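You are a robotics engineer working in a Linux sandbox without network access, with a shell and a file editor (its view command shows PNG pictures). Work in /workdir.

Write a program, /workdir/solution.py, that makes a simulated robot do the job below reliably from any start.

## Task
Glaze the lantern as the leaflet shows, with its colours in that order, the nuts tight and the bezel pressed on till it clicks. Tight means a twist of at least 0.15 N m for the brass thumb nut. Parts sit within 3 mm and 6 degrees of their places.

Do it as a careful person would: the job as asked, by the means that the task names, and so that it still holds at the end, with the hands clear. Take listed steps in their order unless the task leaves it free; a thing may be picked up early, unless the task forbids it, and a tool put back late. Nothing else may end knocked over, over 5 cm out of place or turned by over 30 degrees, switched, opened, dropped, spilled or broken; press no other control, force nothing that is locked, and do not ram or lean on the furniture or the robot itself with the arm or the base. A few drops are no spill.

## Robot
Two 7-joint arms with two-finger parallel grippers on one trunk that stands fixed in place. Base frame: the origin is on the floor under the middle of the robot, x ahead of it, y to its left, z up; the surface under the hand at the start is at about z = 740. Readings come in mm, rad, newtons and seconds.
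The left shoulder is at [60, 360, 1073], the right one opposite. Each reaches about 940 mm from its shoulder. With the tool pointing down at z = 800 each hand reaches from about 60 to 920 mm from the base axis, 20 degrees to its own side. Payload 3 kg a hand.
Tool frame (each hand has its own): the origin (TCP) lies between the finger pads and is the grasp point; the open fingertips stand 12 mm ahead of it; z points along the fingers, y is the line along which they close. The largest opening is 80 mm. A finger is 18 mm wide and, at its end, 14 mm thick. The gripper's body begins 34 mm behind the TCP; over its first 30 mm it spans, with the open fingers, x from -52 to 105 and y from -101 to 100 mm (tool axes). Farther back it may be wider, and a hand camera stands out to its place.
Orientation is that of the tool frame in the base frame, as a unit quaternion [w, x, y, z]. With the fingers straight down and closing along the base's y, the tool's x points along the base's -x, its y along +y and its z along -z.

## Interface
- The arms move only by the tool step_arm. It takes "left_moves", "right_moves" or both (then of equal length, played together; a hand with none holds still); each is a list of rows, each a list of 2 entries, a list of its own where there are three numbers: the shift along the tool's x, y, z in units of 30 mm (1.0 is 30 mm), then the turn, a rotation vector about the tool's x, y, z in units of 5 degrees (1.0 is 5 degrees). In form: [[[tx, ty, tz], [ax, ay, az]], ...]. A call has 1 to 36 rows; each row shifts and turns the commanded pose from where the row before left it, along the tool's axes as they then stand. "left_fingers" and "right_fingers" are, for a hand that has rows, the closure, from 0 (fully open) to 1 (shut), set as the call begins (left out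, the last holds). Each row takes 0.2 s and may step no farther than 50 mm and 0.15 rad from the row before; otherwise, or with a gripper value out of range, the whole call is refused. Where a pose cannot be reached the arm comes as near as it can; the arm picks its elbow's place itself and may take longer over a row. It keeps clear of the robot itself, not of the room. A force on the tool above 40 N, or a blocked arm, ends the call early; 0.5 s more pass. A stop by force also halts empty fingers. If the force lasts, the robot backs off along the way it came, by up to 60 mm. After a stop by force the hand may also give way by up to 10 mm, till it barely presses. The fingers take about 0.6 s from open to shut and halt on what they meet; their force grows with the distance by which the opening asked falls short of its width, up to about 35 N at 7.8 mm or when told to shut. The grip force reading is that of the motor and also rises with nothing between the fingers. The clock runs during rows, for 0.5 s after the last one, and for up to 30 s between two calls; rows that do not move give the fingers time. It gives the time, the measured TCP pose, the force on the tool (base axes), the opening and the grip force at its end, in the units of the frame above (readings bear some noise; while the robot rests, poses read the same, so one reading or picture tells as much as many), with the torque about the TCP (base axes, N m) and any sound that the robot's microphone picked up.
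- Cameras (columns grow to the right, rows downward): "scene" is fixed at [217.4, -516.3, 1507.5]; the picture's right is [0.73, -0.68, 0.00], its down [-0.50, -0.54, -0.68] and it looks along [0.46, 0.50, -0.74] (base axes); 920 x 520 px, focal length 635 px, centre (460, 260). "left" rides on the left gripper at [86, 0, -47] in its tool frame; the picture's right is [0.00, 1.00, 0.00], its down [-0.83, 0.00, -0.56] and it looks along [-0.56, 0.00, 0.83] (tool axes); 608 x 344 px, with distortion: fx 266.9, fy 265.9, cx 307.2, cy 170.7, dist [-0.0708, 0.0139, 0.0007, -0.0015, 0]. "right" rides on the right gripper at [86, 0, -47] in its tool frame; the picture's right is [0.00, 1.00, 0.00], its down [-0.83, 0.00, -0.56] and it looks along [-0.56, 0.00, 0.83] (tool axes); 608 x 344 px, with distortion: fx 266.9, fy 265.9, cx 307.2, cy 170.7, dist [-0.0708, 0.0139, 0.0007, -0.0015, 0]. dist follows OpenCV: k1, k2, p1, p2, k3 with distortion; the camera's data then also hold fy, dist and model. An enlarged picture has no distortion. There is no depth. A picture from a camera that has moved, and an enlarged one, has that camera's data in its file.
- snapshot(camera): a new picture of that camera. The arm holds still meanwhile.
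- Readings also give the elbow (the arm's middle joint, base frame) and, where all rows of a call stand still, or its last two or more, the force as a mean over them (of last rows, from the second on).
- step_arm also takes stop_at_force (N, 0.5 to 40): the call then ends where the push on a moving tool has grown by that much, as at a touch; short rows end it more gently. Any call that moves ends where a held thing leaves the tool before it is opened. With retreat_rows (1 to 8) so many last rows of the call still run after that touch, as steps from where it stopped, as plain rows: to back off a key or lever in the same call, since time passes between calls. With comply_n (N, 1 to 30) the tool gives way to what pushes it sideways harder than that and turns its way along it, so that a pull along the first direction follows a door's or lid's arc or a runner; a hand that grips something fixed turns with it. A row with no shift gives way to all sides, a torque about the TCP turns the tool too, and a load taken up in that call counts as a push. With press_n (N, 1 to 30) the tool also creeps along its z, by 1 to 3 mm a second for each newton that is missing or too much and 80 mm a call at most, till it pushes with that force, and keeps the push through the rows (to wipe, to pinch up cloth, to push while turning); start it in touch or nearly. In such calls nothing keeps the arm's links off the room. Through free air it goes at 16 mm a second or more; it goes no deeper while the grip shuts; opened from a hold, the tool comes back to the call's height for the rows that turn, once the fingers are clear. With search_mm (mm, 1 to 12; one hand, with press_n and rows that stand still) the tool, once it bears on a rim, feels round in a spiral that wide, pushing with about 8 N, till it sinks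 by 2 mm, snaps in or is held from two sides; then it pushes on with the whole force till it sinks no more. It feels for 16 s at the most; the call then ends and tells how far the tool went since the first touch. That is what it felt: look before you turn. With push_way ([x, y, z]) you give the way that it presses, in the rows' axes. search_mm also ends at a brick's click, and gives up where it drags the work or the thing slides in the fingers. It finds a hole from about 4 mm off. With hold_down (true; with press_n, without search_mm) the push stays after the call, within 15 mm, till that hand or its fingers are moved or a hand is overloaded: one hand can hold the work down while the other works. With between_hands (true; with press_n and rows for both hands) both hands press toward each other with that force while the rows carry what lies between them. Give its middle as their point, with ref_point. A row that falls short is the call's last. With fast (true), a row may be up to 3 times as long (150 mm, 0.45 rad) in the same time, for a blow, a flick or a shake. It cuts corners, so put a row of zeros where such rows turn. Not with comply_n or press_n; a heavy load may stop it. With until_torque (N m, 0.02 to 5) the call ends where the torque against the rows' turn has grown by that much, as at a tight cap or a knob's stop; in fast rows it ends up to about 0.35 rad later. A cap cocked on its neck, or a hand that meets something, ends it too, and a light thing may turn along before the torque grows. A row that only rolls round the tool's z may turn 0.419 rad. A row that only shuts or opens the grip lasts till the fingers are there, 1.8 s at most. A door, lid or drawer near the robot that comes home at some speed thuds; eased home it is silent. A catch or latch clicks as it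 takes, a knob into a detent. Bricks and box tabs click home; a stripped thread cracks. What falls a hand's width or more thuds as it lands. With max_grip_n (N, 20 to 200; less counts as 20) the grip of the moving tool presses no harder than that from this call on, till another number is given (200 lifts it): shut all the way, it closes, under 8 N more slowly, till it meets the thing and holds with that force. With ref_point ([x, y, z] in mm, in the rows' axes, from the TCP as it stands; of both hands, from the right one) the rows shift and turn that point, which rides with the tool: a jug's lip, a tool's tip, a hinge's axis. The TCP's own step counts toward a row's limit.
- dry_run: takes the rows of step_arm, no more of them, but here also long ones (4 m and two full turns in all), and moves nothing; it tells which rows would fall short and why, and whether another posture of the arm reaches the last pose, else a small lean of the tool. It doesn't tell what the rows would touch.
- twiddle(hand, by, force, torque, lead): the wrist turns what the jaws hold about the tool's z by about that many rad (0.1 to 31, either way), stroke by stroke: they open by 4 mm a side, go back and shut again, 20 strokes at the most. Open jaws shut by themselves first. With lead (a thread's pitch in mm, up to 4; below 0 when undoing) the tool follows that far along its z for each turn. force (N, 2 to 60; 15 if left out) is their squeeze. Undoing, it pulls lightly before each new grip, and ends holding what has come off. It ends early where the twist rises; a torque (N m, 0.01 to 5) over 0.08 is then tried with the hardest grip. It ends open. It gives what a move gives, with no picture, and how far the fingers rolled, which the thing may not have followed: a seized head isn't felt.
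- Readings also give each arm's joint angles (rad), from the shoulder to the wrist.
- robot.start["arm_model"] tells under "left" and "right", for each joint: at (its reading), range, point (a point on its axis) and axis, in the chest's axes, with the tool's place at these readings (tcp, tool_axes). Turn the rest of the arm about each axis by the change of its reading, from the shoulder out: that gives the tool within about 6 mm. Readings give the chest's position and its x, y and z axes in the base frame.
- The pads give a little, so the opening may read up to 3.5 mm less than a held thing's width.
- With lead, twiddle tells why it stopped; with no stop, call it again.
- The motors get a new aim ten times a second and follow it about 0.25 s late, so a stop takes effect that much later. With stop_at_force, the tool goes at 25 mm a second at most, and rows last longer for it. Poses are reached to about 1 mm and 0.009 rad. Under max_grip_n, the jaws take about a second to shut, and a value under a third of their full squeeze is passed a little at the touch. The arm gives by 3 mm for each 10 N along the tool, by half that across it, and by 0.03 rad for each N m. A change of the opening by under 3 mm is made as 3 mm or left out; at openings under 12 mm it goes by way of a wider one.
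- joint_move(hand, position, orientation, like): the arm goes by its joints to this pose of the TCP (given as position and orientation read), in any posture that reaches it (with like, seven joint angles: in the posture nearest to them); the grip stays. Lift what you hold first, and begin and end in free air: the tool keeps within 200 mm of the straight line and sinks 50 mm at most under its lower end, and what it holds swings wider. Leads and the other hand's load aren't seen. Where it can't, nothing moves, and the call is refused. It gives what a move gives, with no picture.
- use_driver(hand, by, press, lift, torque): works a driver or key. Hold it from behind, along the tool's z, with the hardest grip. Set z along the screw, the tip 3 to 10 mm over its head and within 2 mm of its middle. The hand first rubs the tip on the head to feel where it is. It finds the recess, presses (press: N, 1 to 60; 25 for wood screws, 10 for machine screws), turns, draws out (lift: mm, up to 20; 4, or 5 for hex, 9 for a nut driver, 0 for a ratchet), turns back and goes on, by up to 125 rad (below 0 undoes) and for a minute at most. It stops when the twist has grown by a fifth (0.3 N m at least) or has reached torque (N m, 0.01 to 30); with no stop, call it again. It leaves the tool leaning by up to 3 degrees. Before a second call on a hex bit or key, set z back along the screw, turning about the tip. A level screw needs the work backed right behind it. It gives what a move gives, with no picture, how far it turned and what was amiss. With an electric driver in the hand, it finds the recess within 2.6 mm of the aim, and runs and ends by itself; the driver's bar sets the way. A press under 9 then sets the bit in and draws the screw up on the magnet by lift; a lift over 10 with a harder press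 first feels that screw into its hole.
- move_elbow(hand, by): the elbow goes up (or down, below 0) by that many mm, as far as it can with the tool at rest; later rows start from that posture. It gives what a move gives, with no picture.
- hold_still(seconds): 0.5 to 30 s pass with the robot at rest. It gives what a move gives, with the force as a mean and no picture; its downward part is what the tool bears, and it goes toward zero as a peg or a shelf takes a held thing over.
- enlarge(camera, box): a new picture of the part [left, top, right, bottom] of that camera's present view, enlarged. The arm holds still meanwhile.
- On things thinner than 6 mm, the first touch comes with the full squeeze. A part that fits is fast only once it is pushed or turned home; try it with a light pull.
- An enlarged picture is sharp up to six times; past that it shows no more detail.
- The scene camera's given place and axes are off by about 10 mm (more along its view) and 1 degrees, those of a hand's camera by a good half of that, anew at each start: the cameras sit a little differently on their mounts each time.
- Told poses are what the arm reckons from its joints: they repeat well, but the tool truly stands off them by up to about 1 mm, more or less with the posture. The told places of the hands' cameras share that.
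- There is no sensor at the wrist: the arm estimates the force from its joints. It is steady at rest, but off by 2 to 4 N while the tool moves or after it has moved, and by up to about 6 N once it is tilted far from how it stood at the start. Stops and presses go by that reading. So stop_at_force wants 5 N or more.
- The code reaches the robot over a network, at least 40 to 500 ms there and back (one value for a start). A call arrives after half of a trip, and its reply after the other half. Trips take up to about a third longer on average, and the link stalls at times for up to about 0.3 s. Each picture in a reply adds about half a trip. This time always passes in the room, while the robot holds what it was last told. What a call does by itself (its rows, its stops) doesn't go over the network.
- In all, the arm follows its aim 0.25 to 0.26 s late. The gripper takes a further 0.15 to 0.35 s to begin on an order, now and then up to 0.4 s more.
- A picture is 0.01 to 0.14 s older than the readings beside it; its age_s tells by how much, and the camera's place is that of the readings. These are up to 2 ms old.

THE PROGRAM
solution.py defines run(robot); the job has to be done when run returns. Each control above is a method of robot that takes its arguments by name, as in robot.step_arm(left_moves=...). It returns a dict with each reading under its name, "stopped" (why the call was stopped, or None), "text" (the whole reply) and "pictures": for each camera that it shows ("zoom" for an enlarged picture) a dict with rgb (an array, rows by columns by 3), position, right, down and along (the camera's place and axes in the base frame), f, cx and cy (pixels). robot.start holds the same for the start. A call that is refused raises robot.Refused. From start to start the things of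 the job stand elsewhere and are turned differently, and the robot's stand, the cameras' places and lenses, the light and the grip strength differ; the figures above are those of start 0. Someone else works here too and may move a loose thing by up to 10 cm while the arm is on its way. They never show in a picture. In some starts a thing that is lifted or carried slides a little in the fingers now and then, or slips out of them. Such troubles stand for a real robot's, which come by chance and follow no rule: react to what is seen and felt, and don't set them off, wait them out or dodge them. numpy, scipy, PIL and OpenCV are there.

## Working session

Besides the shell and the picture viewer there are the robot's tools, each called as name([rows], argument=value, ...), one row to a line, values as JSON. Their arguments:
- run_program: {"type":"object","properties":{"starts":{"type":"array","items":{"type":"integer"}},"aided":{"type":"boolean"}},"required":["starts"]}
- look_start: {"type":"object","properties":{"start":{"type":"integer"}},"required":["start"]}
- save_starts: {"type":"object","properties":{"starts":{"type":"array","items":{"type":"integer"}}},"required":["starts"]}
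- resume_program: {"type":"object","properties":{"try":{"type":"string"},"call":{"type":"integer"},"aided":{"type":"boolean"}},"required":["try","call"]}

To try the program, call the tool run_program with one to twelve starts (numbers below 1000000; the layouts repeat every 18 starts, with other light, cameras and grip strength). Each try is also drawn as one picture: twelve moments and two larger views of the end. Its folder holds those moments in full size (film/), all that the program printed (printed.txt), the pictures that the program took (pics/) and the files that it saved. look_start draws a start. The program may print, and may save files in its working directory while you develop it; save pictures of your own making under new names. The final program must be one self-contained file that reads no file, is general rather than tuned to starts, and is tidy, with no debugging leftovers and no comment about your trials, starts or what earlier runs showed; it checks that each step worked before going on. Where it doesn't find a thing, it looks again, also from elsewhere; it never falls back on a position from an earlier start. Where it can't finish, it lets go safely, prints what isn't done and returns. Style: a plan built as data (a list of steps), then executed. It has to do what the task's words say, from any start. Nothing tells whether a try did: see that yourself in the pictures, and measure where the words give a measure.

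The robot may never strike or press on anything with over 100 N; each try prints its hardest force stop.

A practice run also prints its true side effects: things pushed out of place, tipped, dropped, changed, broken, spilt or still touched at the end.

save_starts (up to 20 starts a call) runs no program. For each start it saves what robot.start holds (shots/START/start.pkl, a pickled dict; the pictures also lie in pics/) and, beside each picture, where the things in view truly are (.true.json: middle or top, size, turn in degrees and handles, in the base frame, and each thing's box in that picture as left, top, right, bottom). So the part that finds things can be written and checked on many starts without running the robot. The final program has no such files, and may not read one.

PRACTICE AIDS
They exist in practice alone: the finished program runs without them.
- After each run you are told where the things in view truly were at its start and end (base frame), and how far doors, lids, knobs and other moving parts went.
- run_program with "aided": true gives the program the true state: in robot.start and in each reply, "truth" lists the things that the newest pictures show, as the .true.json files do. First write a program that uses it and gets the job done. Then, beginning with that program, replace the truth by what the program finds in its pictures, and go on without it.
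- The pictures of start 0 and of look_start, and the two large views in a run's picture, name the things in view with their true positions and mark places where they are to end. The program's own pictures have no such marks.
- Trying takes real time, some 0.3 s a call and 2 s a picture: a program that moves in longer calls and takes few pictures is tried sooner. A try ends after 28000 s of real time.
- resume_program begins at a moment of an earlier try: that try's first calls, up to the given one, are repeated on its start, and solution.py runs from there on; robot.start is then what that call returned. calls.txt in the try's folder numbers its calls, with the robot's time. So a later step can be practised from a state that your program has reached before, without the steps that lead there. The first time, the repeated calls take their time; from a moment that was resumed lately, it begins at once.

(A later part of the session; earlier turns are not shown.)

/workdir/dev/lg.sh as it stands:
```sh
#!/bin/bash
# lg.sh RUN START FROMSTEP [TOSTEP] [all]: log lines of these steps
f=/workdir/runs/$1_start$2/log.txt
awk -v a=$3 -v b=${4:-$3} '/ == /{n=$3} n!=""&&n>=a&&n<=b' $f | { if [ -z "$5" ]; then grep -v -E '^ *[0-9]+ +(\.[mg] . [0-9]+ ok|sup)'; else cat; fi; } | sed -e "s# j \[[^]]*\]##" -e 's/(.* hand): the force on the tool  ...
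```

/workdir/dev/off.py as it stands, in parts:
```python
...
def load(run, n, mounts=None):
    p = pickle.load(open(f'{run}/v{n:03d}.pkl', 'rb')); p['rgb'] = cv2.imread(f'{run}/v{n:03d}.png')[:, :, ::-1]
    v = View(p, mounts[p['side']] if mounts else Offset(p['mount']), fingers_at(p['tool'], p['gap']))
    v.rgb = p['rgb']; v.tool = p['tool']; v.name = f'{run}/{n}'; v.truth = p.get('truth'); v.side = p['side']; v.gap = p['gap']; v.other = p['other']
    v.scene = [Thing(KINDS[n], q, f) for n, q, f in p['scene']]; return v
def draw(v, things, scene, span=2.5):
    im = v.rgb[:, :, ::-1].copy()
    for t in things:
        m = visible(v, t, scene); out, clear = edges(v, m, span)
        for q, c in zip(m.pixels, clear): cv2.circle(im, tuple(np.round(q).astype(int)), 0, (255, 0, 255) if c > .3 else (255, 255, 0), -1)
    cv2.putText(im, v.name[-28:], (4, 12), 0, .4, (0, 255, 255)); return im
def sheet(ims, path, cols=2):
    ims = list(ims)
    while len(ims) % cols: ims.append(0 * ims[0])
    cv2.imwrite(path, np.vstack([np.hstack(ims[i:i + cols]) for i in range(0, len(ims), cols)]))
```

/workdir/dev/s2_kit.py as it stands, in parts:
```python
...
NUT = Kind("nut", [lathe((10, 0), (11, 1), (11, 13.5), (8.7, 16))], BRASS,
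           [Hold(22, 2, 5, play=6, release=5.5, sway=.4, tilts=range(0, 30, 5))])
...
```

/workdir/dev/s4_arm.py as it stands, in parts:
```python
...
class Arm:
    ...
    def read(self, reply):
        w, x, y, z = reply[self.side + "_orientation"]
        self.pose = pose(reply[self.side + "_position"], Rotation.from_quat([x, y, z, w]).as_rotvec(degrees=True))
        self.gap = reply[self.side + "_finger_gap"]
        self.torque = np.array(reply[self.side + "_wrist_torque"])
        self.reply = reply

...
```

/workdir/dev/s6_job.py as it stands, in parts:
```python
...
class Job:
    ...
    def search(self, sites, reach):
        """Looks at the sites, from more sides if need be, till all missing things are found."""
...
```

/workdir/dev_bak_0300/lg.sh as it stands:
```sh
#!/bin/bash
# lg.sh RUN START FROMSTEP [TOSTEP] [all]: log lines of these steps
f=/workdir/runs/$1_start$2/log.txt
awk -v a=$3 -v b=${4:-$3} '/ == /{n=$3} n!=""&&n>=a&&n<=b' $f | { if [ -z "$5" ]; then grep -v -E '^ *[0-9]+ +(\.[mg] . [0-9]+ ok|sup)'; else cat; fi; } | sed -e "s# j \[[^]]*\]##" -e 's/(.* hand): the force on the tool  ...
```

View /tmp/a.png

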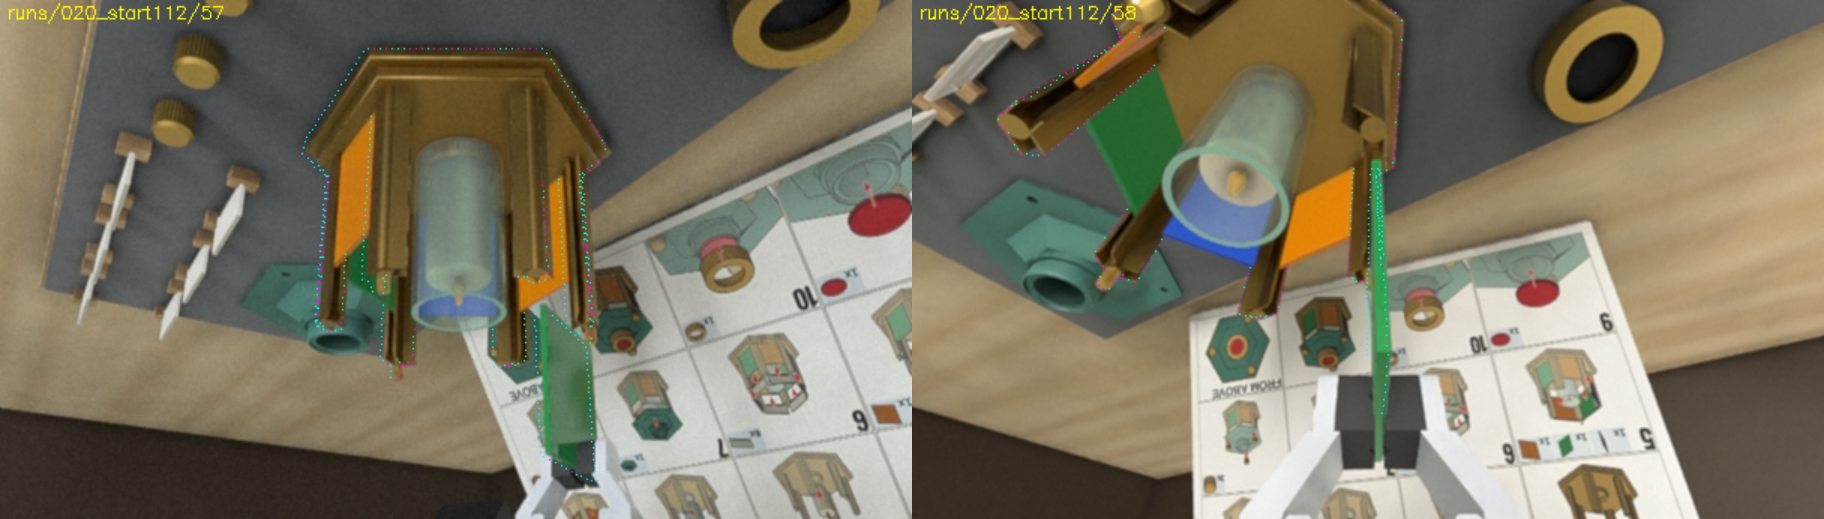

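```bash
cd /workdir; dev/lg.sh 020 110 18 18 all | cut -c1-170 | head -30; echo; dev/lg.sh 020 125 15 15 | cut -c1-170; grep -n -B12 -A3 'LOST' runs/020_start118/log.txt | sed -e "s# j \[[^]]*\]##" -e 's/  */ /g' | cut -c1-170 | head -24
```

```text
1447 == 18 roundel -0 right cost 12 w45 tilt 10 drop 4.6 stroke 0 from [-19 200] call 733 wall 4481
1453 .m l 14 ok [598.5 560.8 1031.0] y0 e [-1.5 0.8 0.0] 0.3 F [-0 0 -1] Tz 0.06 Tt 0.06 gap 0.0 
1456 .m r 12 ok [752.1 48.8 861.6] y60 e [0.2 -0.2 -0.6] 0.3 F [0 1 1] Tz -0.06 Tt -0.05 gap 63.0 
1456 sup roundel [122] 0.92
1458 .m r 2 ok [748.4 50.3 814.0] y60 e [-0.3 0.4 -0.2] 0.1 F [1 0 0] Tz 0.15 Tt 0.14 gap 63.0 
1459 .F r 5 ok [748.5 50.2 792.8] y60 e [-0.2 0.3 0.6] 0.2 F [2 2 1] Tz 0.19 Tt 0.20 gap 63.0 
1461 .g r 1 ok [748.5 50.1 792.6] y60 e [-0.2 0.2 0.4] 0.1 F [2 2 1] Tz 0.19 Tt 0.20 gap 43.2 
1463 .m r 3 ok [748.5 50.2 812.5] y60 e [-0.2 0.3 0.3] 0.1 F [1 -0 -1] Tz -0.12 Tt -0.15 gap 43.2 
1463 pick d [-3.1 0.9 0.0 -0.0 0.0 -0.0] true-est [1.0 -0.3 -1.4]
1466 .m r 10 NO [771.1 -151.6 944.1] y59 e [0.1 -0.4 -0.6] 0.2 F [0 -1 0] Tz 0.14 Tt 0.11 gap 0.0 row 10 (right hand): the held thing left the tool; the commanded pose is
1466 LOST the roundel slipped out
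1467 .g r 1 ok [771.1 -151.5 944.1] y59 e [0.0 0.1 0.0] 0.1 F [0 -1 0] Tz 0.14 Tt 0.12 gap 12.1 
1468 .m r 3 ok [771.2 -151.5 974.6] y59 e [0.1 0.1 0.5] 0.0 F [0 0 -0] Tz 0.00 Tt -0.01 gap 12.1 
1472 .m r 14 ok [600.0 -560.2 1031.3] y0 e [0.0 -0.2 0.3] 0.5 F [-1 -0 -0] Tz 0.10 Tt 0.10 gap 12.1 
1476 .m l 16 ok [646.6 20.7 1014.0] y16 e [0.1 -0.7 -0.8] 0.2 F [0 0 0] Tz 0.12 Tt 0.12 gap 0.0 
1479 .m l 8 ok [660.5 109.8 1014.4] y-34 e [-0.5 -0.5 -0.4] 0.2 F [-0 -2 -0] Tz 0.15 Tt 0.15 gap 0.0 
1482 .m l 8 ok [738.2 156.8 1014.3] y-84 e [-0.1 0.5 -0.5] 0.3 F [-1 0 -1] Tz 0.05 Tt 0.05 gap 0.0 
1482 found [] wall 4516
1486 .m l 11 ok [644.0 67.8 1015.1] y-9 e [0.1 0.3 0.3] 0.2 F [0 -1 0] Tz -0.02 Tt -0.02 gap 0.0 
1490 .m l 16 ok [791.9 143.9 1014.6] y-124 e [0.3 0.5 -0.2] 0.4 F [-1 1 1] Tz 0.24 Tt 0.24 gap 0.0 
1490 found [] wall 4525
1497 .m l 19 ok [618.2 22.1 1015.1] y15 e [0.4 -0.7 0.3] 0.3 F [1 -2 -0] Tz 0.06 Tt 0.06 gap 0.0 
1500 .m l 8 ok [634.2 111.2 1014.8] y-35 e [0.5 -0.2 -0.0] 0.1 F [-1 -0 -1] Tz 0.18 Tt 0.18 gap 0.0 
1502 .m l 8 ok [711.4 155.9 1014.2] y-85 e [-0.4 -0.2 -0.6] 0.4 F [-1 -1 1] Tz 0.04 Tt 0.04 gap 0.0 
1506 .m l 13 ok [600.6 560.6 1030.2] y-0 e [0.6 0.6 -0.8] 0.3 F [-1 -2 -0] Tz 0.07 Tt 0.07 gap 0.0 
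1509 .m r 9 ok [639.5 -283.3 1014.3] y-39 e [0.0 0.4 -0.5] 0.2 F [1 -1 1] Tz -0.03 Tt -0.03 gap 0.0 
1512 .m r 8 ok [617.9 -370.0 1014.9] y11 e [0.2 -0.4 0.1] 0.1 F [0 2 -1] Tz 0.10 Tt 0.10 gap 0.0 
1514 .m r 8 ok [669.6 -441.2 1014.7] y61 e [0.0 0.3 -0.1] 0.3 F [1 2 -0] Tz 0.05 Tt 0.05 gap 0.0 
1514 found [] wall 4550
1520 .m r 9 ok [599.5 -560.9 1030.8] y-0 e [-0.5 -0.9 -0.2] 0.2 F [0 1 1] Tz 0.01 Tt 0.01 gap 0.0 

 481 == 15 nut -0 right cost 42 w22 tilt 20 drop 0.0 stroke 80 from [-150 1] call 284 wall 1582
 487 elbow l [0.2 0.1 -0.6 2.0 0.1 1.0 -0.4] [0.2 0.1 -0.6 2.0 0.1 1.0 -0.4] [0.1 -0.4 0.0]
 492 .F r 5 ok [620.8 -50.4 776.2] y45 e [0.0 0.1 0.3] 0.2 F [-0 1 2] Tz 0.15 Tt 0.17 gap 33.9 
 495 pick d [1.0 -0.6 0.2 0.0 0.0 0.0] 
 496 HEARD ['heard: thud']
 496 .m r 12 NO [659.3 -44.5 944.6] y49 e [-171.5 -28.7 28.6] 16.9 F [0 0 1] Tz 0.10 Tt 0.10 gap 0.0 row 6 (right hand): the held thing left the tool; the commanded pose 
 496 LOST the nut slipped out
 506 found nut wall 1633 [-161 6]-0/0.95/0.38
 506 == 15 nut -0 right cost 41 w22 tilt 20 drop 0.0 stroke 80 from [-161 6] call 301 wall 1636
 515 .F r 5 ok [610.4 -45.9 775.3] y45 e [-0.4 0.4 -0.5] 0.2 F [1 2 0] Tz 0.04 Tt 0.08 gap 34.0 
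 516 pick d [2.2 -1.0 0.1 0.0 0.0 -0.0] 
 516 LOST the nut is not in the fingers
 523 elbow r [1.3 0.1 -0.7 2.1 0.1 0.9 0.8] [1.3 0.1 -0.7 2.1 0.1 0.9 0.8] [0.1 0.0 -0.1]
 526 elbow r [1.2 0.0 -0.7 2.2 0.0 0.9 -0.2] [1.2 0.0 -0.7 2.2 0.0 0.9 -0.2] [-0.1 0.3 0.0]
 529 elbow r [1.1 0.2 -0.7 2.0 0.2 1.0 -1.3] [1.1 0.2 -0.7 2.0 0.2 1.0 -1.3] [0.0 0.0 0.1]
 529 found nut wall 1673 [-161 5]-0/0.95/0.40
 529 == 15 nut -0 right cost 42 w22 tilt 20 drop 0.0 stroke 80 from [-161 5] call 317 wall 1676
 538 .F r 5 ok [611.9 -46.9 776.0] y45 e [0.1 -0.4 0.1] 0.3 F [0 0 1] Tz 0.09 Tt 0.09 gap 34.0 
 539 pick d [3.0 0.2 0.1 0.0 0.0 -0.0] 
 539 LOST the nut is not in the fingers
 546 elbow r [1.7 0.2 -1.1 2.1 0.2 1.0 0.6] [1.3 0.1 -0.7 2.1 0.1 0.9 0.7] [0.0 -0.1 0.4]
 549 elbow r [1.1 0.0 -0.7 2.2 0.0 0.9 -0.2] [1.1 0.0 -0.7 2.2 0.0 0.9 -0.2] [0.1 0.0 0.1]
 552 elbow r [0.9 0.2 -0.6 2.0 0.2 1.0 -1.3] [1.0 0.2 -0.6 2.0 0.2 1.0 -1.3] [-0.1 0.2 -0.1]
 552 found nut wall 1714 [-158 4]0/0.96/0.38
 552 == 15 nut -0 right cost 42 w22 tilt 20 drop 0.0 stroke 80 from [-158 4] call 333 wall 1716
 561 .F r 5 ok [613.0 -47.4 776.8] y45 e [0.2 0.5 1.0] 0.2 F [-1 0 3] Tz 0.09 Tt 0.13 gap 34.0 
 562 pick d [1.1 -0.3 0.0 0.0 0.0 -0.0] 
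 562 LOST the nut is not in the fingers
 569 elbow r [1.6 0.2 -1.0 2.1 0.2 1.0 0.7] [1.6 0.2 -1.0 2.1 0.2 0.9 0.7] [0.1 0.2 0.0]
 572 elbow r [1.4 0.0 -1.0 2.2 0.0 0.9 -0.2] [1.4 0.0 -1.0 2.2 0.0 0.9 -0.2] [0.0 0.1 0.0]
 576 elbow r [1.2 0.3 -0.9 2.0 0.3 1.0 -1.4] [0.9 0.2 -0.6 2.0 0.2 1.0 -1.3] [-0.8 -0.1 0.1]
 576 found nut wall 1754 [-158 3]-0/0.95/0.41
 576 == 15 nut -0 right cost 42 w22 tilt 20 drop 0.0 stroke 80 from [-158 3] call 349 wall 1756
 584 .F r 5 ok [613.4 -48.7 775.5] y45 e [-0.2 0.1 -0.2] 0.3 F [1 1 1] Tz 0.26 Tt 0.21 gap 34.0 
 585 pick d [1.8 -0.6 -0.0 -0.0 0.0 -0.0] 
 585 LOST the nut is not in the fingers
 592 elbow r [1.5 0.2 -0.9 2.1 0.2 0.9 0.7] [1.5 0.2 -0.9 2.1 0.2 0.9 0.7] [0.2 0.0 -0.1]
 595 elbow r [1.4 0.0 -0.9 2.2 0.0 0.9 -0.2] [1.4 0.0 -0.9 2.2 0.0 0.9 -0.2] [0.1 0.1 0.0]
 599 elbow r [1.2 0.3 -0.9 2.0 0.2 1.0 -1.4] [0.8 0.2 -0.5 2.0 0.1 1.0 -1.3] [-0.1 0.2 0.1]
 599 found nut wall 1793 [-158 3]-0/0.95/0.41
 604 elbow r [0.4 0.2 -0.8 2.0 0.1 1.0 -0.5] [0.4 0.2 -0.8 2.0 0.1 1.0 -0.5] [0.1 0.3 0.1]
 604 END wall 1799
370- 525 .m r 5 ok [709.1 -200.0 945.6] y91 e [-0.6 -0.8 -0.3] 0.2 F [-2 0 -1] Tz -0.06 Tt -0.06 gap 11.3 
371- 525 sup frieze [97, 96] 0.71
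372- 525 sup frieze [97, 96] 0.74
373- 525 sup frieze [97, 96] 0.54
374- 525 check v97 sup 0.54 d [-0.4 0.0 0.5 0.0 -0.0 -0.0] base d [-0.1 -0.5 0.0 0.0] at [769.8 -198.4 760.3 0.7] true-est [0.1 -1.4 -0.8]
375- 525 == 14 roof -0 right cost 0 w51 tilt 0 drop 0.0 stroke 0 from [29 -245] call 281 wall 1610
376- 530 .m r 11 ok [798.0 -443.6 865.3] y46 e [-0.7 -0.4 -0.8] 0.3 F [-2 0 -3] Tz 0.00 Tt 0.00 gap 69.4 
377- 530 sup roof [98] 0.68
378- 531 .m r 2 ok [799.4 -442.5 819.5] y45 e [0.6 0.0 0.7] 0.2 F [-3 -1 0] Tz 0.10 Tt 0.10 gap 69.4 
379- 533 .F r 5 ok [798.3 -442.5 796.7] y45 e [-0.5 0.0 -0.1] 0.2 F [-1 1 -0] Tz 0.04 Tt 0.04 gap 69.4 
380- 534 .g r 1 ok [798.2 -442.8 796.5] y45 e [-0.6 -0.3 -0.3] 0.2 F [-3 1 -1] Tz -0.18 Tt -0.18 gap 58.5 
381- 534 pick d [0.1 0.7 0.8 -0.0 -0.0 -0.1] true-est [-0.8 -2.5 0.5]
382: 534 LOST the roof is not in the fingers
383- 536 .g r 1 ok [798.3 -442.8 796.5] y45 e [-0.5 -0.3 -0.3] 0.2 F [-3 1 -1] Tz -0.17 Tt -0.17 gap 70.6 
384- 537 .m r 3 ok [798.2 -442.6 826.7] y45 e [-0.6 -0.1 -0.1] 0.2 F [-2 0 -2] Tz -0.04 Tt -0.04 gap 70.6 
385- 541 .m l 15 ok [599.7 560.4 1029.9] y0 e [-0.3 0.4 0.5] 0.3 F [-0 -0 -0] Tz 0.07 Tt 0.07 gap 0.0 
```

```bash
cd /workdir; cat > dev/tq.py <<'E'
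import re,sys,glob
# per nut: cumulative turns at each torque stop / angle turned in that stroke
for f in sorted(sum((glob.glob(f'/workdir/runs/{r}_start*/log.txt') for r in sys.argv[1:]),[])):
    for blk in open(f).read().split(' == ')[1:]:
        h=blk.split('\n')[0]
        if ' nut ' not in h or '.T ' not in blk: continue
        tot=int(h.split('stroke ')[1].split()[0]); out=''; y=0; zs=[]
        for l in blk.split('\n'):
            m=re.search(r'\.(\w) . \d+ (\S+) \[([^]]*)\] y(\S+)',l)
            if not m: continue
            if m[1]=='T':
                a=(y-int(m[4])+20)%360-20; tot+=a; zs.append(float(m[3].split()[2]))
                out+=f' {tot/360:.2f}/{a}' if m[2]=='NO' else '.'
            y=int(m[4])
        print(f.split('/')[-2][-3:],' '.join(h.split()[3:4]+h.split()[7:9]),out,f'z{min(zs):.0f}-{max(zs):.0f}')
E
python3 dev/tq.py 020
```

```text
110 right tilt 15 ................. 4.59/28 4.73/52 4.77/12.. 5.44/62 5.67/82. 6.12/75 6.14/8 6.17/8 z897-899
110 right tilt 0 ....................... 6.05/19 6.07/8 6.14/23 z898-899
110 right tilt 0 ............. 3.64/49..... 5.08/67.... 6.16/29 6.24/30 6.24/1 6.25/3 z898-900
112 right tilt 20 ........................ 6.09/64 6.25/57 6.29/17 6.34/18 z897-899
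112 left tilt 0 ....................... 6.03/10 6.07/13 6.11/14 z897-899
112 right tilt 0 ....................... 6.07/24 6.15/31 6.19/12 6.27/30 6.46/68 6.54/31 6.64/35 6.74/34 6.74/1 z897-899
115 right tilt 20 ....................... 6.21/75 6.22/3 6.22/3 z896-898
115 left tilt 0 ....................... 6.19/67 6.19/2 6.20/1 z896-898
115 right tilt 0 ....................... 6.21/76 6.22/4 6.22/1 z896-897
118 right tilt 10 .................... 5.31/21... 6.07/4 6.13/22 6.22/30 6.30/30 6.39/33 6.48/31 6.48/1 z896-898
118 right tilt 0 ....................... 6.02/7 6.03/4 6.07/12 z896-898
118 right tilt 0 ................... 5.04/12.... 6.09/18 6.15/22 6.21/24 z897-898
119 right tilt 20 .......................... 6.19/68 6.27/29 6.35/29. 6.58/2 6.67/32 6.75/31. 7.16/68 7.26/33 7.36/39 7.40/12 7.42/7 z898-900
119 left tilt 0 ....................... 6.04/17 6.09/19 6.14/19 z897-899
119 right tilt 0 ....................... 6.05/19 6.12/25 6.19/26 6.26/24 6.34/30 6.42/27 6.51/34 6.58/25. 6.84/1 6.92/29 6.92/1. 7.25/29 7.25/1 7.25/1 z896-898
122 right tilt 20 ....................... 6.02/10 6.06/14 6.09/12 z896-898
122 left tilt 0 ....................... 6.03/10 6.09/23. 6.41/22 6.41/1 6.42/3 z896-898
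122 right tilt 0 ................... 5.12/43... 6.06/67 6.07/5 6.10/11 z896-897
123 right tilt 15 ....................... 6.04/10 6.07/11 6.12/18 z897-899
123 right tilt 0 ....................... 6.04/14 6.06/7 6.23/60 6.39/59 6.46/23 z897-899
123 right tilt 0 ..................... 5.64/52. 6.07/63 6.07/1 6.07/0 z898-899
139 right tilt 20 ............................... 6.72/19 6.77/17 6.93/57 7.09/57 7.14/20 z896-899
139 left tilt 15 ..................... 6.20/29 6.27/25 6.28/3 z897-898
139 right tilt 0 ....................... 6.08/27 6.09/2 6.17/30 6.17/1 z897-898
```

```bash
cd /workdir; cat > /tmp/g.py <<'E'
import re,glob,collections
C=collections.Counter()
for f in sorted(glob.glob('/workdir/runs/020_start*/log.txt')):
    for blk in open(f).read().split(' == ')[1:]:
        h=blk.split('\n')[0].split(); k=h[1]
        for m in re.finditer(r'\.g . 1 (\S+) .* gap (\S+)',blk): C[k if 'pane' not in h else 'pane',round(float(m[2]))]+=1
for k in sorted({k for k,_ in C}): print(k,{g:n for (kk,g),n in sorted(C.items()) if kk==k})
E
python3 /tmp/g.py; grep -c check runs/020_start*/log.txt | tr '\n' ' '; echo; grep -h -B0 ' check ' runs/020_start*/log.txt | awk '{print $5}' | sort -n | head -12 | tr '\n' ' '; echo; for f in runs/020_start*/log.txt; do awk -v f=$f '/ == /{n=$0;c=0} / check /{c++; if(c==2) print f, substr(n,1,40), prev; prev=substr($0,1,70)}' $f; done; grep -h 'passed its limit' -B2 runs/020_start1{15,23}/log.txt | cut -c1-200
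```

```text
bezel {58: 4, 59: 3, 67: 7}
candle {35: 12, 44: 11, 45: 1}
chimney {0: 1, 12: 1, 50: 12, 59: 12}
frieze {2: 62, 11: 59, 12: 3, 59: 2, 68: 2}
nut {12: 2, 17: 4, 20: 118, 21: 638, 27: 369, 28: 433, 29: 4}
pane {2: 70, 10: 1, 11: 65, 12: 4, 59: 2, 68: 2}
roof {51: 5, 52: 4, 58: 1, 59: 9, 71: 1}
roundel {12: 1, 43: 8, 53: 7}
runs/020_start109/log.txt:11 runs/020_start110/log.txt:18 runs/020_start112/log.txt:22 runs/020_start115/log.txt:20 runs/020_start118/log.txt:22 runs/020_start119/log.txt:21 runs/020_start121/log.txt:11 runs/020_start122/log.txt:20 runs/020_start123/log.txt:20 runs/020_start124/log.txt:9 runs/020_start125/log.txt:15 runs/020_start139/log.txt:20 
            
runs/020_start112/log.txt 1408 == 19 bezel -0 left cost 7 w59 tilt 1442  check v161 sup 0.44 d [-0.4 0.1 2.6 0.0 -0.0 0.0] base d [-0.0 0
runs/020_start118/log.txt  579 == 15 nut -0 right cost 27 w22 tilt  892  check v113 sup 0.53 d [1.9 1.1 2.7 -0.0 0.0 0.0] base d [1.3 -0.
runs/020_start119/log.txt 1508 == 19 bezel -0 left cost 4 w59 tilt 1536  check v149 sup 0.46 d [-0.3 -0.2 2.7 -0.0 -0.0 -0.0] base d [-0.
1334    .F l 14 NO [769.3 -101.3 913.4] y-31 e [0.9 0.0 8.7] 0.4 F [-6 7 32] Tz -0.27 Tt -0.24 gap 58.9 j [0.8 1.0 -0.3] 
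1337    .g l 1 ok [769.1 -101.1 914.0] y-32 e [-0.2 0.2 0.6] 1.5 F [-0 -1 2] Tz 0.12 Tt 0.08 gap 67.3 j [0.8 1.0 -0.3] 
1338    .m l 5 NO [768.7 -100.5 909.9] y-32 e [-0.6 0.8 -77.5] 1.0 F [-1 -1 4] Tz 0.00 Tt 0.01 gap 67.3 j [0.8 1.0 -0.3] row 2 (left hand): the force on the tool passed its limit at 40 N (the readings
--
1318    .F l 14 NO [769.1 -150.8 918.6] y-30 e [0.7 -0.2 15.0] 1.0 F [-4 2 18] Tz 0.00 Tt -0.01 gap 58.1 j [0.9 1.1 -0.4] 
1320    HEARD ['heard: snap']
1320    .F l 14 NO [769.3 -150.5 916.2] y-30 e [0.2 0.3 11.6] 0.4 F [-4 4 -1] Tz 0.14 Tt 0.16 gap 58.0 j [0.9 1.1 -0.4] row 9 (left hand): the force on the tool passed its limit at 40 N (the readings
```

```bash
cd /workdir; cat > /tmp/v.py <<'E'
exec(open('/workdir/dev/off.py').read())
import re
log=open('runs/020_start125/log.txt').read()
ns=[int(x) for x in re.findall(r'sup nut \[(\d+)\]',log)]
print(ns)
ims=[]
for n in ns[:2]+[ns[1]-1,ns[-1]]:
    v=load('runs/020_start125',n); ims.append(draw(v,[t for t in v.scene if t.kind is NUT],v.scene))
for n in (122,123):
    v=load('runs/020_start110',n); ims.append(draw(v,[],v.scene))
sheet(ims,'/tmp/a.png')
E
python3 /tmp/v.py
```

```text
[97, 101, 105, 109, 113]
```

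View /tmp/a.png

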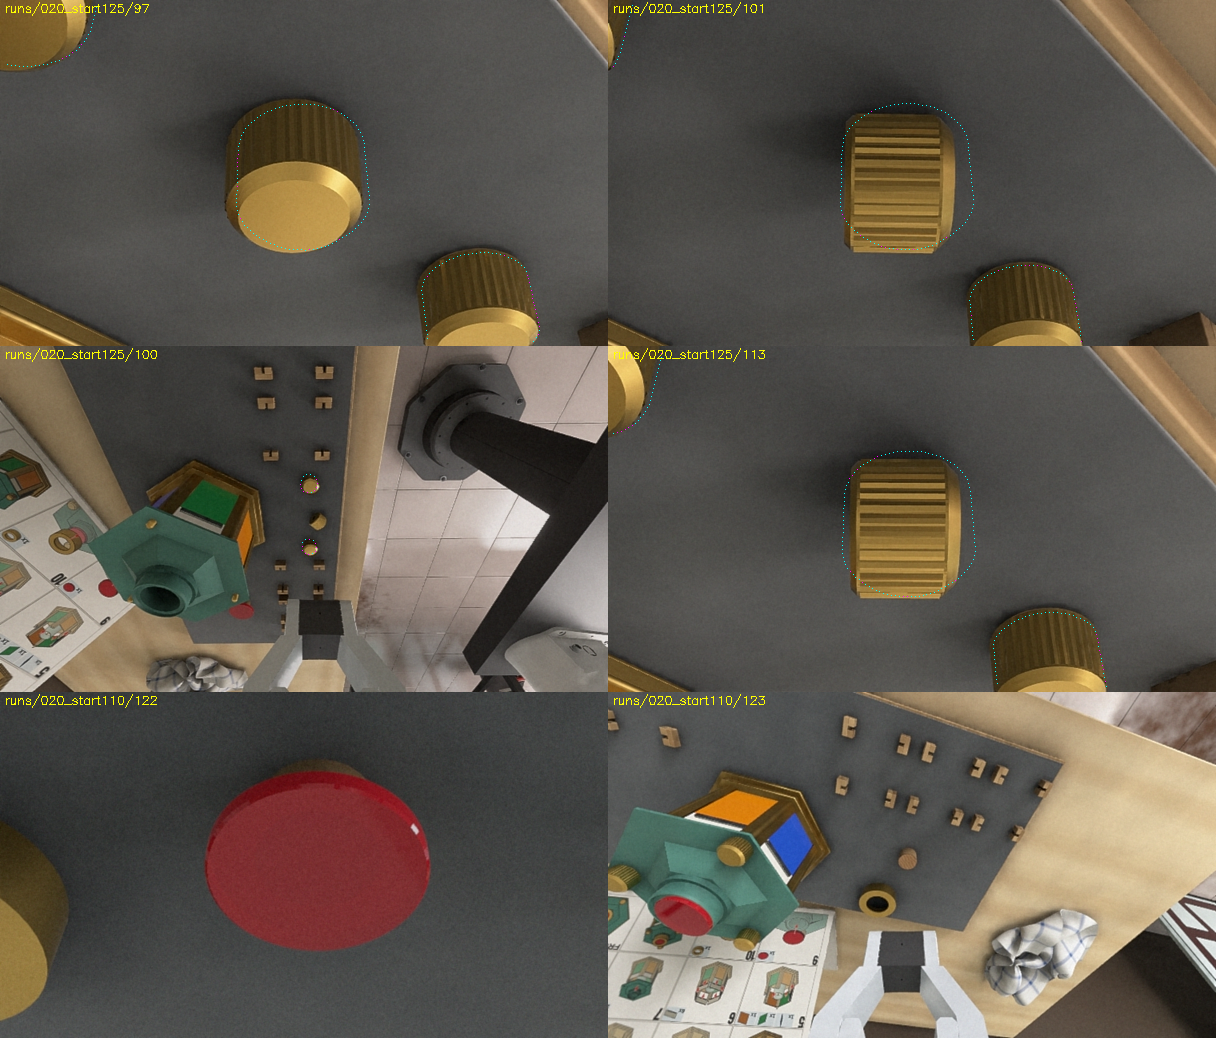

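```bash
cd /workdir; dev/lg.sh 020 115 19 19 all | tail -22 | cut -c1-200; grep -h 'passed its limit' runs/020_start115/log.txt; for s in 112 118 119 122 123 139; do echo; dev/lg.sh 020 $s 19 19 | grep -v -E 'pick d|elbow' | cut -c1-140; done
```

```text
1321 hover v135 sup 0.29 d [-0.9 -0.7 -2.1 -3.1 -0.1 -0.1] base d [1.0 -2.5 -0.2 0.0] at [769.3 -102.0 875.6 -1.3] 
1322 .m l 1 ok [769.1 -102.1 949.0] y-31 e [0.1 0.2 -0.4] 0.1 F [-2 -1 0] Tz 0.21 Tt 0.12 gap 58.1 
1323 .m r 2 ok [632.9 -339.1 1047.5] y60 e [0.1 0.2 0.6] 0.4 F [0 -0 1] Tz -0.06 Tt -0.11 gap 0.0 
1323 sup bezel [137, 136] 0.44
1323 sup bezel [137, 136] 0.28
1323 sup bezel [137, 136] 0.32
1323 hover v137 sup 0.32 d [1.8 -1.3 0.7 -0.8 -0.5 0.0] base d [0.0 -0.2 -0.1 -0.0] at [769.3 -102.2 875.4 -1.4] 
1325 .m l 1 ok [768.1 -100.9 939.0] y-31 e [0.0 -0.1 0.4] 0.2 F [-2 -2 1] Tz 0.14 Tt 0.01 gap 58.1 
1327 .F l 9 ok [768.0 -101.1 919.9] y-31 e [-0.1 -0.3 1.6] 0.4 F [0 -2 5] Tz 0.17 Tt 0.15 gap 58.1 
1330 .F l 14 NO [768.4 -101.3 918.7] y-31 e [0.3 -0.5 14.4] 1.1 F [-3 2 20] Tz 0.03 Tt 0.13 gap 58.1 
1334 HEARD ['heard: snap']
1334 .F l 14 NO [769.3 -101.3 913.4] y-31 e [0.9 0.0 8.7] 0.4 F [-6 7 32] Tz -0.27 Tt -0.24 gap 58.9 
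1337 .g l 1 ok [769.1 -101.1 914.0] y-32 e [-0.2 0.2 0.6] 1.5 F [-0 -1 2] Tz 0.12 Tt 0.08 gap 67.3 
1338 .m l 5 NO [768.7 -100.5 909.9] y-32 e [-0.6 0.8 -77.5] 1.0 F [-1 -1 4] Tz 0.00 Tt 0.01 gap 67.3 row 2 (left hand): the force on the tool passed its limit at 40 N (th
1338 sup bezel [139, 138] 0.59
1338 sup bezel [139, 138] 0.57
1338 sup bezel [139, 138] 0.42
1338 check v139 sup 0.42 d [0.6 -0.1 0.7 0.0 0.0 -0.0] base d [0.3 -0.2 -0.6 0.1] at [769.6 -102.4 874.8 -1.2] 
1343 .m l 21 ok [599.5 559.3 1031.2] y-0 e [-0.5 -0.7 1.8] 0.4 F [-2 -2 1] Tz 0.07 Tt 0.07 gap 67.3 
1344 elbow l [0.4 0.2 -0.8 2.0 0.1 1.0 -0.4] [0.4 0.2 -0.8 2.0 0.1 1.0 -0.4] [0.1 -0.3 -0.1]
1348 .m r 13 ok [601.0 -560.8 1028.8] y0 e [1.0 -0.8 -0.6] 0.5 F [2 0 1] Tz -0.14 Tt -0.14 gap 0.0 
1348 END wall 4213
1338    .m l 5 NO [768.7 -100.5 909.9] y-32 e [-0.6 0.8 -77.5] 1.0 F [-1 -1 4] Tz 0.00 Tt 0.01 gap 67.3 j [0.8 1.0 -0.3] row 2 (left hand): the force on the tool passed its limit at 40 N (the readings

1408 == 19 bezel -0 left cost 7 w59 tilt 25 drop 0.0 stroke 0 from [72 175] call 846 wall 4291
1418 .F l 5 ok [842.0 77.6 778.4] y-45 e [0.0 -0.5 -0.5] 0.2 F [1 0 2] Tz -0.02 Tt -0.05 gap 75.5 
1427 hover v159 sup 0.38 d [-0.7 0.2 -0.3 -0.8 0.9 0.0] base d [1.0 1.8 0.1 0.1] at [772.0 -97.7 876.1 -0.5] 
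1432 .F l 8 NO [771.0 -97.6 920.9] y-60 e [-0.3 -0.2 3.3] 0.1 F [2 -0 2] Tz -0.09 Tt -0.00 gap 58.8 row 8 
1435 .F l 14 NO [770.9 -97.7 919.3] y-60 e [-0.1 -0.1 12.4] 0.4 F [-5 3 18] Tz -0.08 Tt 0.06 gap 58.8 
1438 HEARD ['heard: snap']
1438 .F l 14 NO [771.4 -98.8 913.9] y-61 e [0.5 -1.1 8.6] 0.5 F [-9 4 31] Tz 0.01 Tt 0.25 gap 58.8 
1442 .m l 5 NO [772.2 -99.4 966.4] y-60 e [0.8 -0.6 -21.5] 1.0 F [2 -1 1] Tz -0.09 Tt -0.03 gap 66.6 
1442 check v161 sup 0.44 d [-0.4 0.1 2.6 0.0 -0.0 0.0] base d [-0.0 0.2 -0.2 0.1] at [771.9 -97.5 876.0 -0.4] 
1445 check v164 sup 0.40 d [0.5 -0.8 2.5 0.0 -0.0 0.0] base d [-0.3 -1.2 -0.2 -0.1] at [771.6 -98.7 875.8 -0.5] 
1448 check v167 sup 0.48 d [-0.3 0.8 2.7 0.0 -0.0 0.0] base d [0.6 0.9 0.5 -0.1] at [772.2 -97.9 876.3 -0.6] 
1458 END wall 4365

1446 == 19 bezel -0 right cost 14 w59 tilt 20 drop 0.0 stroke 0 from [73 174] call 762 wall 4264
1458 .F r 5 ok [841.6 -22.9 777.9] y30 e [-0.1 0.4 -0.2] 0.2 F [-3 0 -2] Tz 0.07 Tt 0.07 gap 75.3 
1468 hover v137 sup 0.31 d [-0.5 -0.0 -0.8 1.1 1.6 0.0] base d [0.2 0.1 0.5 -0.0] at [769.8 -198.3 876.1 0.3] 
1473 .F r 8 ok [769.8 -199.4 919.8] y60 e [0.7 -0.5 1.4] 0.4 F [-2 -0 2] Tz 0.07 Tt -0.02 gap 58.1 
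1476 HEARD ['heard: snap']
1476 .F r 14 NO [769.8 -199.2 916.5] y60 e [0.7 -0.3 12.1] 0.6 F [-10 -2 21] Tz -0.08 Tt -0.20 gap 57.7 
1480 .m r 5 NO [769.1 -198.8 978.6] y60 e [-0.7 0.4 -11.9] 0.5 F [-2 1 -0] Tz -0.04 Tt -0.06 gap 67.1 
1480 check v139 sup 0.57 d [-0.0 0.1 2.2 -0.0 0.0 -0.0] base d [0.1 -0.2 0.0 0.0] at [770.0 -198.5 876.1 0.3] 
1490 END wall 4319

1508 == 19 bezel -0 left cost 4 w59 tilt 15 drop 0.0 stroke 0 from [73 175] call 904 wall 4549
1514 .F l 5 ok [842.2 125.6 777.7] y-30 e [-0.4 -0.3 -0.9] 0.2 F [-2 -1 0] Tz -0.03 Tt -0.07 gap 75.2 
1520 hover v145 sup 0.38 d [-1.5 2.8 -2.8 -1.6 -1.0 0.0] base d [0.3 -0.3 -0.1 0.0] at [771.9 -49.7 875.8 -1.1] 
1522 hover v147 sup 0.40 d [0.2 -0.4 -0.1 -0.6 -0.3 -0.0] base d [-0.0 0.1 0.2 0.0] at [771.9 -49.6 875.9 -1.1] 
1525 .F l 8 ok [770.6 -50.7 921.6] y-62 e [1.0 1.4 1.6] 0.4 F [-2 2 2] Tz 0.11 Tt 0.10 gap 58.1 
1528 .F l 14 NO [771.3 -51.4 918.8] y-62 e [1.7 0.7 12.8] 0.4 F [-6 6 16] Tz 0.04 Tt 0.07 gap 57.8 
1532 HEARD ['heard: snap']
1532 .F l 14 NO [771.5 -51.3 915.3] y-62 e [0.2 0.1 10.5] 0.2 F [-15 12 33] Tz 0.06 Tt 0.17 gap 57.9 
1536 .m l 5 NO [771.3 -53.1 966.1] y-62 e [-0.2 -1.8 -23.2] 0.5 F [-2 -2 -1] Tz -0.05 Tt -0.08 gap 67.0 
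1536 check v149 sup 0.46 d [-0.3 -0.2 2.7 -0.0 -0.0 -0.0] base d [-0.1 -0.1 0.1 -0.0] at [771.8 -49.7 876.1 -1.1] 
1538 check v152 sup 0.51 d [0.3 0.5 1.8 0.0 0.0 0.0] base d [0.5 0.2 -0.1 -0.1] at [772.3 -49.5 876.0 -1.2] 
1547 END wall 4641

1606 == 19 bezel -0 left cost 4 w59 tilt 15 drop 0.0 stroke 0 from [72 174] call 757 wall 4471
1616 .F l 5 ok [841.4 126.6 779.1] y-45 e [-0.1 -0.0 1.0] 0.3 F [-1 1 2] Tz -0.06 Tt -0.03 gap 75.3 
1623 hover v133 sup 0.44 d [0.5 1.0 -0.1 0.7 -0.1 0.1] base d [0.2 0.1 0.2 0.1] at [769.6 -47.9 875.8 -0.0] 
1629 .F l 9 ok [769.0 -47.5 920.4] y-60 e [0.6 -0.1 2.3] 0.3 F [-1 0 3] Tz -0.03 Tt -0.06 gap 58.9 
1632 HEARD ['heard: snap']
1632 .F l 14 NO [768.7 -47.7 917.9] y-60 e [0.3 -0.3 13.8] 0.9 F [-7 4 20] Tz -0.04 Tt -0.04 gap 58.9 
1637 .m l 5 NO [769.5 -47.6 977.5] y-60 e [0.8 0.1 -14.4] 1.0 F [0 0 1] Tz -0.05 Tt -0.03 gap 66.7 
1637 check v135 sup 0.49 d [-0.1 -0.1 2.3 0.0 -0.0 -0.0] base d [-0.2 0.1 0.2 -0.1] at [769.4 -47.8 876.0 -0.1] 
1647 END wall 4525

1289 == 19 bezel -0 left cost 9 w59 tilt 30 drop 0.0 stroke 0 from [74 173] call 720 wall 3982
1301 .F l 5 ok [841.3 25.7 778.1] y-30 e [-0.2 0.0 -0.1] 0.3 F [-0 -2 -1] Tz 0.15 Tt 0.07 gap 75.0 
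1310 hover v115 sup 0.58 d [0.4 1.2 -0.9 0.1 0.8 -0.2] base d [2.0 -1.5 -1.1 -0.1] at [771.3 -150.9 875.2 0.3] 
1314 .F l 9 ok [768.8 -150.6 919.4] y-30 e [0.4 0.0 1.8] 0.3 F [-1 0 1] Tz 0.10 Tt 0.03 gap 58.1 
1318 .F l 14 NO [769.1 -150.8 918.6] y-30 e [0.7 -0.2 15.0] 1.0 F [-4 2 18] Tz 0.00 Tt -0.01 gap 58.1 
1320 HEARD ['heard: snap']
1320 .F l 14 NO [769.3 -150.5 916.2] y-30 e [0.2 0.3 11.6] 0.4 F [-4 4 -1] Tz 0.14 Tt 0.16 gap 58.0 row 9 (left hand): the force on the tool
1325 check v117 sup 0.55 d [-0.6 0.2 2.4 0.0 -0.0 -0.0] base d [-0.5 1.0 0.4 -0.0] at [770.9 -150.0 875.6 0.3] 
1334 END wall 4065

1417 == 19 bezel -0 left cost 13 w59 tilt -40 drop 0.0 stroke 0 from [106 194] call 768 wall 4227
1427 .F l 5 ok [888.3 125.7 776.9] y-180 e [0.1 -0.4 -0.4] 0.4 F [1 4 4] Tz -0.33 Tt 0.04 gap 75.4 
1434 hover v133 sup 0.50 d [-0.5 -0.9 0.6 0.5 0.0 0.0] base d [-0.8 0.5 -0.3 -0.0] at [787.4 -68.7 875.3 -0.9] 
1438 .F l 8 ok [783.3 -70.7 917.4] y-166 e [0.2 -0.0 2.3] 0.4 F [0 4 7] Tz -0.35 Tt -0.03 gap 58.8 
1441 HEARD ['heard: snap']
1441 .F l 14 NO [783.2 -71.0 916.4] y-166 e [0.1 -0.3 15.3] 0.9 F [-5 8 26] Tz -0.23 Tt 0.01 gap 58.8 
1445 .m l 5 NO [784.0 -70.6 975.3] y-166 e [0.8 0.4 -15.1] 0.6 F [0 4 3] Tz -0.40 Tt -0.11 gap 66.7 
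1445 check v135 sup 0.51 d [-0.1 0.0 2.1 -0.0 0.0 -0.0] base d [0.2 0.2 0.2 0.1] at [787.5 -68.4 875.5 -0.8] 
1456 END wall 4277
```

```bash
cd /workdir
python3 - <<'E'
import pickle,numpy as np
d=pickle.load(open('shots/0/start.pkl','rb'))
for s in ('left','right'): print(s,np.round(d['arm_model'][s]['range'],2).tolist())
E
grep -n -i -m3 'dry' runs/017_start12/solution.py | cut -c1-220; (cat runs/017_start12/printed.txt; cat runs/017_start12/log.txt) | grep -i -m6 -E 'short|posture|reach' | cut -c1-500; grep -i -m5 -E 'short|posture|reach' runs/007_start0/printed.txt runs/005_start0/printed.txt | cut -c1-600
```

```text
left [[-2.86, 2.86], [-1.73, 1.73], [-2.86, 2.86], [0.1, 3.04], [-2.86, 2.86], [-0.58, 3.12], [-3.65, 2.08]]
right [[-2.86, 2.86], [-1.73, 1.73], [-2.86, 2.86], [0.1, 3.04], [-2.86, 2.86], [-0.58, 3.12], [-3.65, 2.08]]
742:    print(robot.dry_run(left_moves=[[[1, 0, 1], [0, 0, 0]]] * 2)['text'], file=log)
746:    print(robot.dry_run(left_moves=[[[1, 0, 1], [0, 0, 0]]] * 2)['text'], file=log)
748:    print(robot.dry_run(left_moves=[[[1, 0, 1], [0, 0, 0]]] * 2)['text'], file=log)
left hand out of reach, approached as far as the arm can: row 10 (row 10: joint 1 at its end (1 is at the shoulder); short by 29.0 mm and 0.052 rad)
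every row is in reach
left hand out of reach, approached as far as the arm can: row 1
every row is in reach
left hand out of reach, approached as far as the arm can: row 1
every row is in reach
runs/007_start0/printed.txt:0 800 right hand would fall short: row 2 (row 2: the arm is stretched; short by 236.0 mm and 0.0 rad; no clear posture reaches the last pose from here)
runs/007_start0/printed.txt:0 900 right hand would fall short: row 2 (row 2: the arm is stretched; short by 234.0 mm and 0.0 rad; no clear posture reaches the last pose from here)
runs/007_start0/printed.txt:0 1000 right hand would fall short: row 2 (row 2: the arm is stretched; short by 245.0 mm and 0.0 rad; no clear posture reaches the last pose from here)
runs/007_start0/printed.txt:15 800 right hand would fall short: row 2 (row 2: the arm is stretched; short by 189.0 mm and 0.0 rad; no clear posture reaches the last pose from here)
runs/007_start0/printed.txt:15 900 right hand would fall short: row 2 (row 2: the arm is stretched; short by 182.0 mm and 0.0 rad; no clear posture reaches the last pose from here)
runs/005_start0/printed.txt:{'stopped': None, 'text': 'left hand would fall short: row 1 (row 1: the arm is stretched; short by 137.0 mm and 0.0 rad; no clear posture reaches the last pose from here)', 'left hand would fall short': 'row 1 (row 1: the arm is stretched; short by 137.0 mm and 0.0 rad; no clear posture reaches the last pose from here)', 'pictures': {}}
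runs/005_start0/printed.txt:{'stopped': None, 'text': 'every row is in reach', 'every row is in reach': '', 'pictures': {}}
runs/005_start0/printed.txt:{'stopped': None, 'text': 'left hand would fall short: row 1 (row 1: joint 7 at its end (1 is at the shoulder); short by 1.0 mm and 1.082 rad; another posture of the arm reaches the last pose)', 'left hand would fall short': 'row 1 (row 1: joint 7 at its end (1 is at the shoulder); short by 1.0 mm and 1.082 rad; another posture of the arm reaches the last pose)', 'pictures': {}}
```

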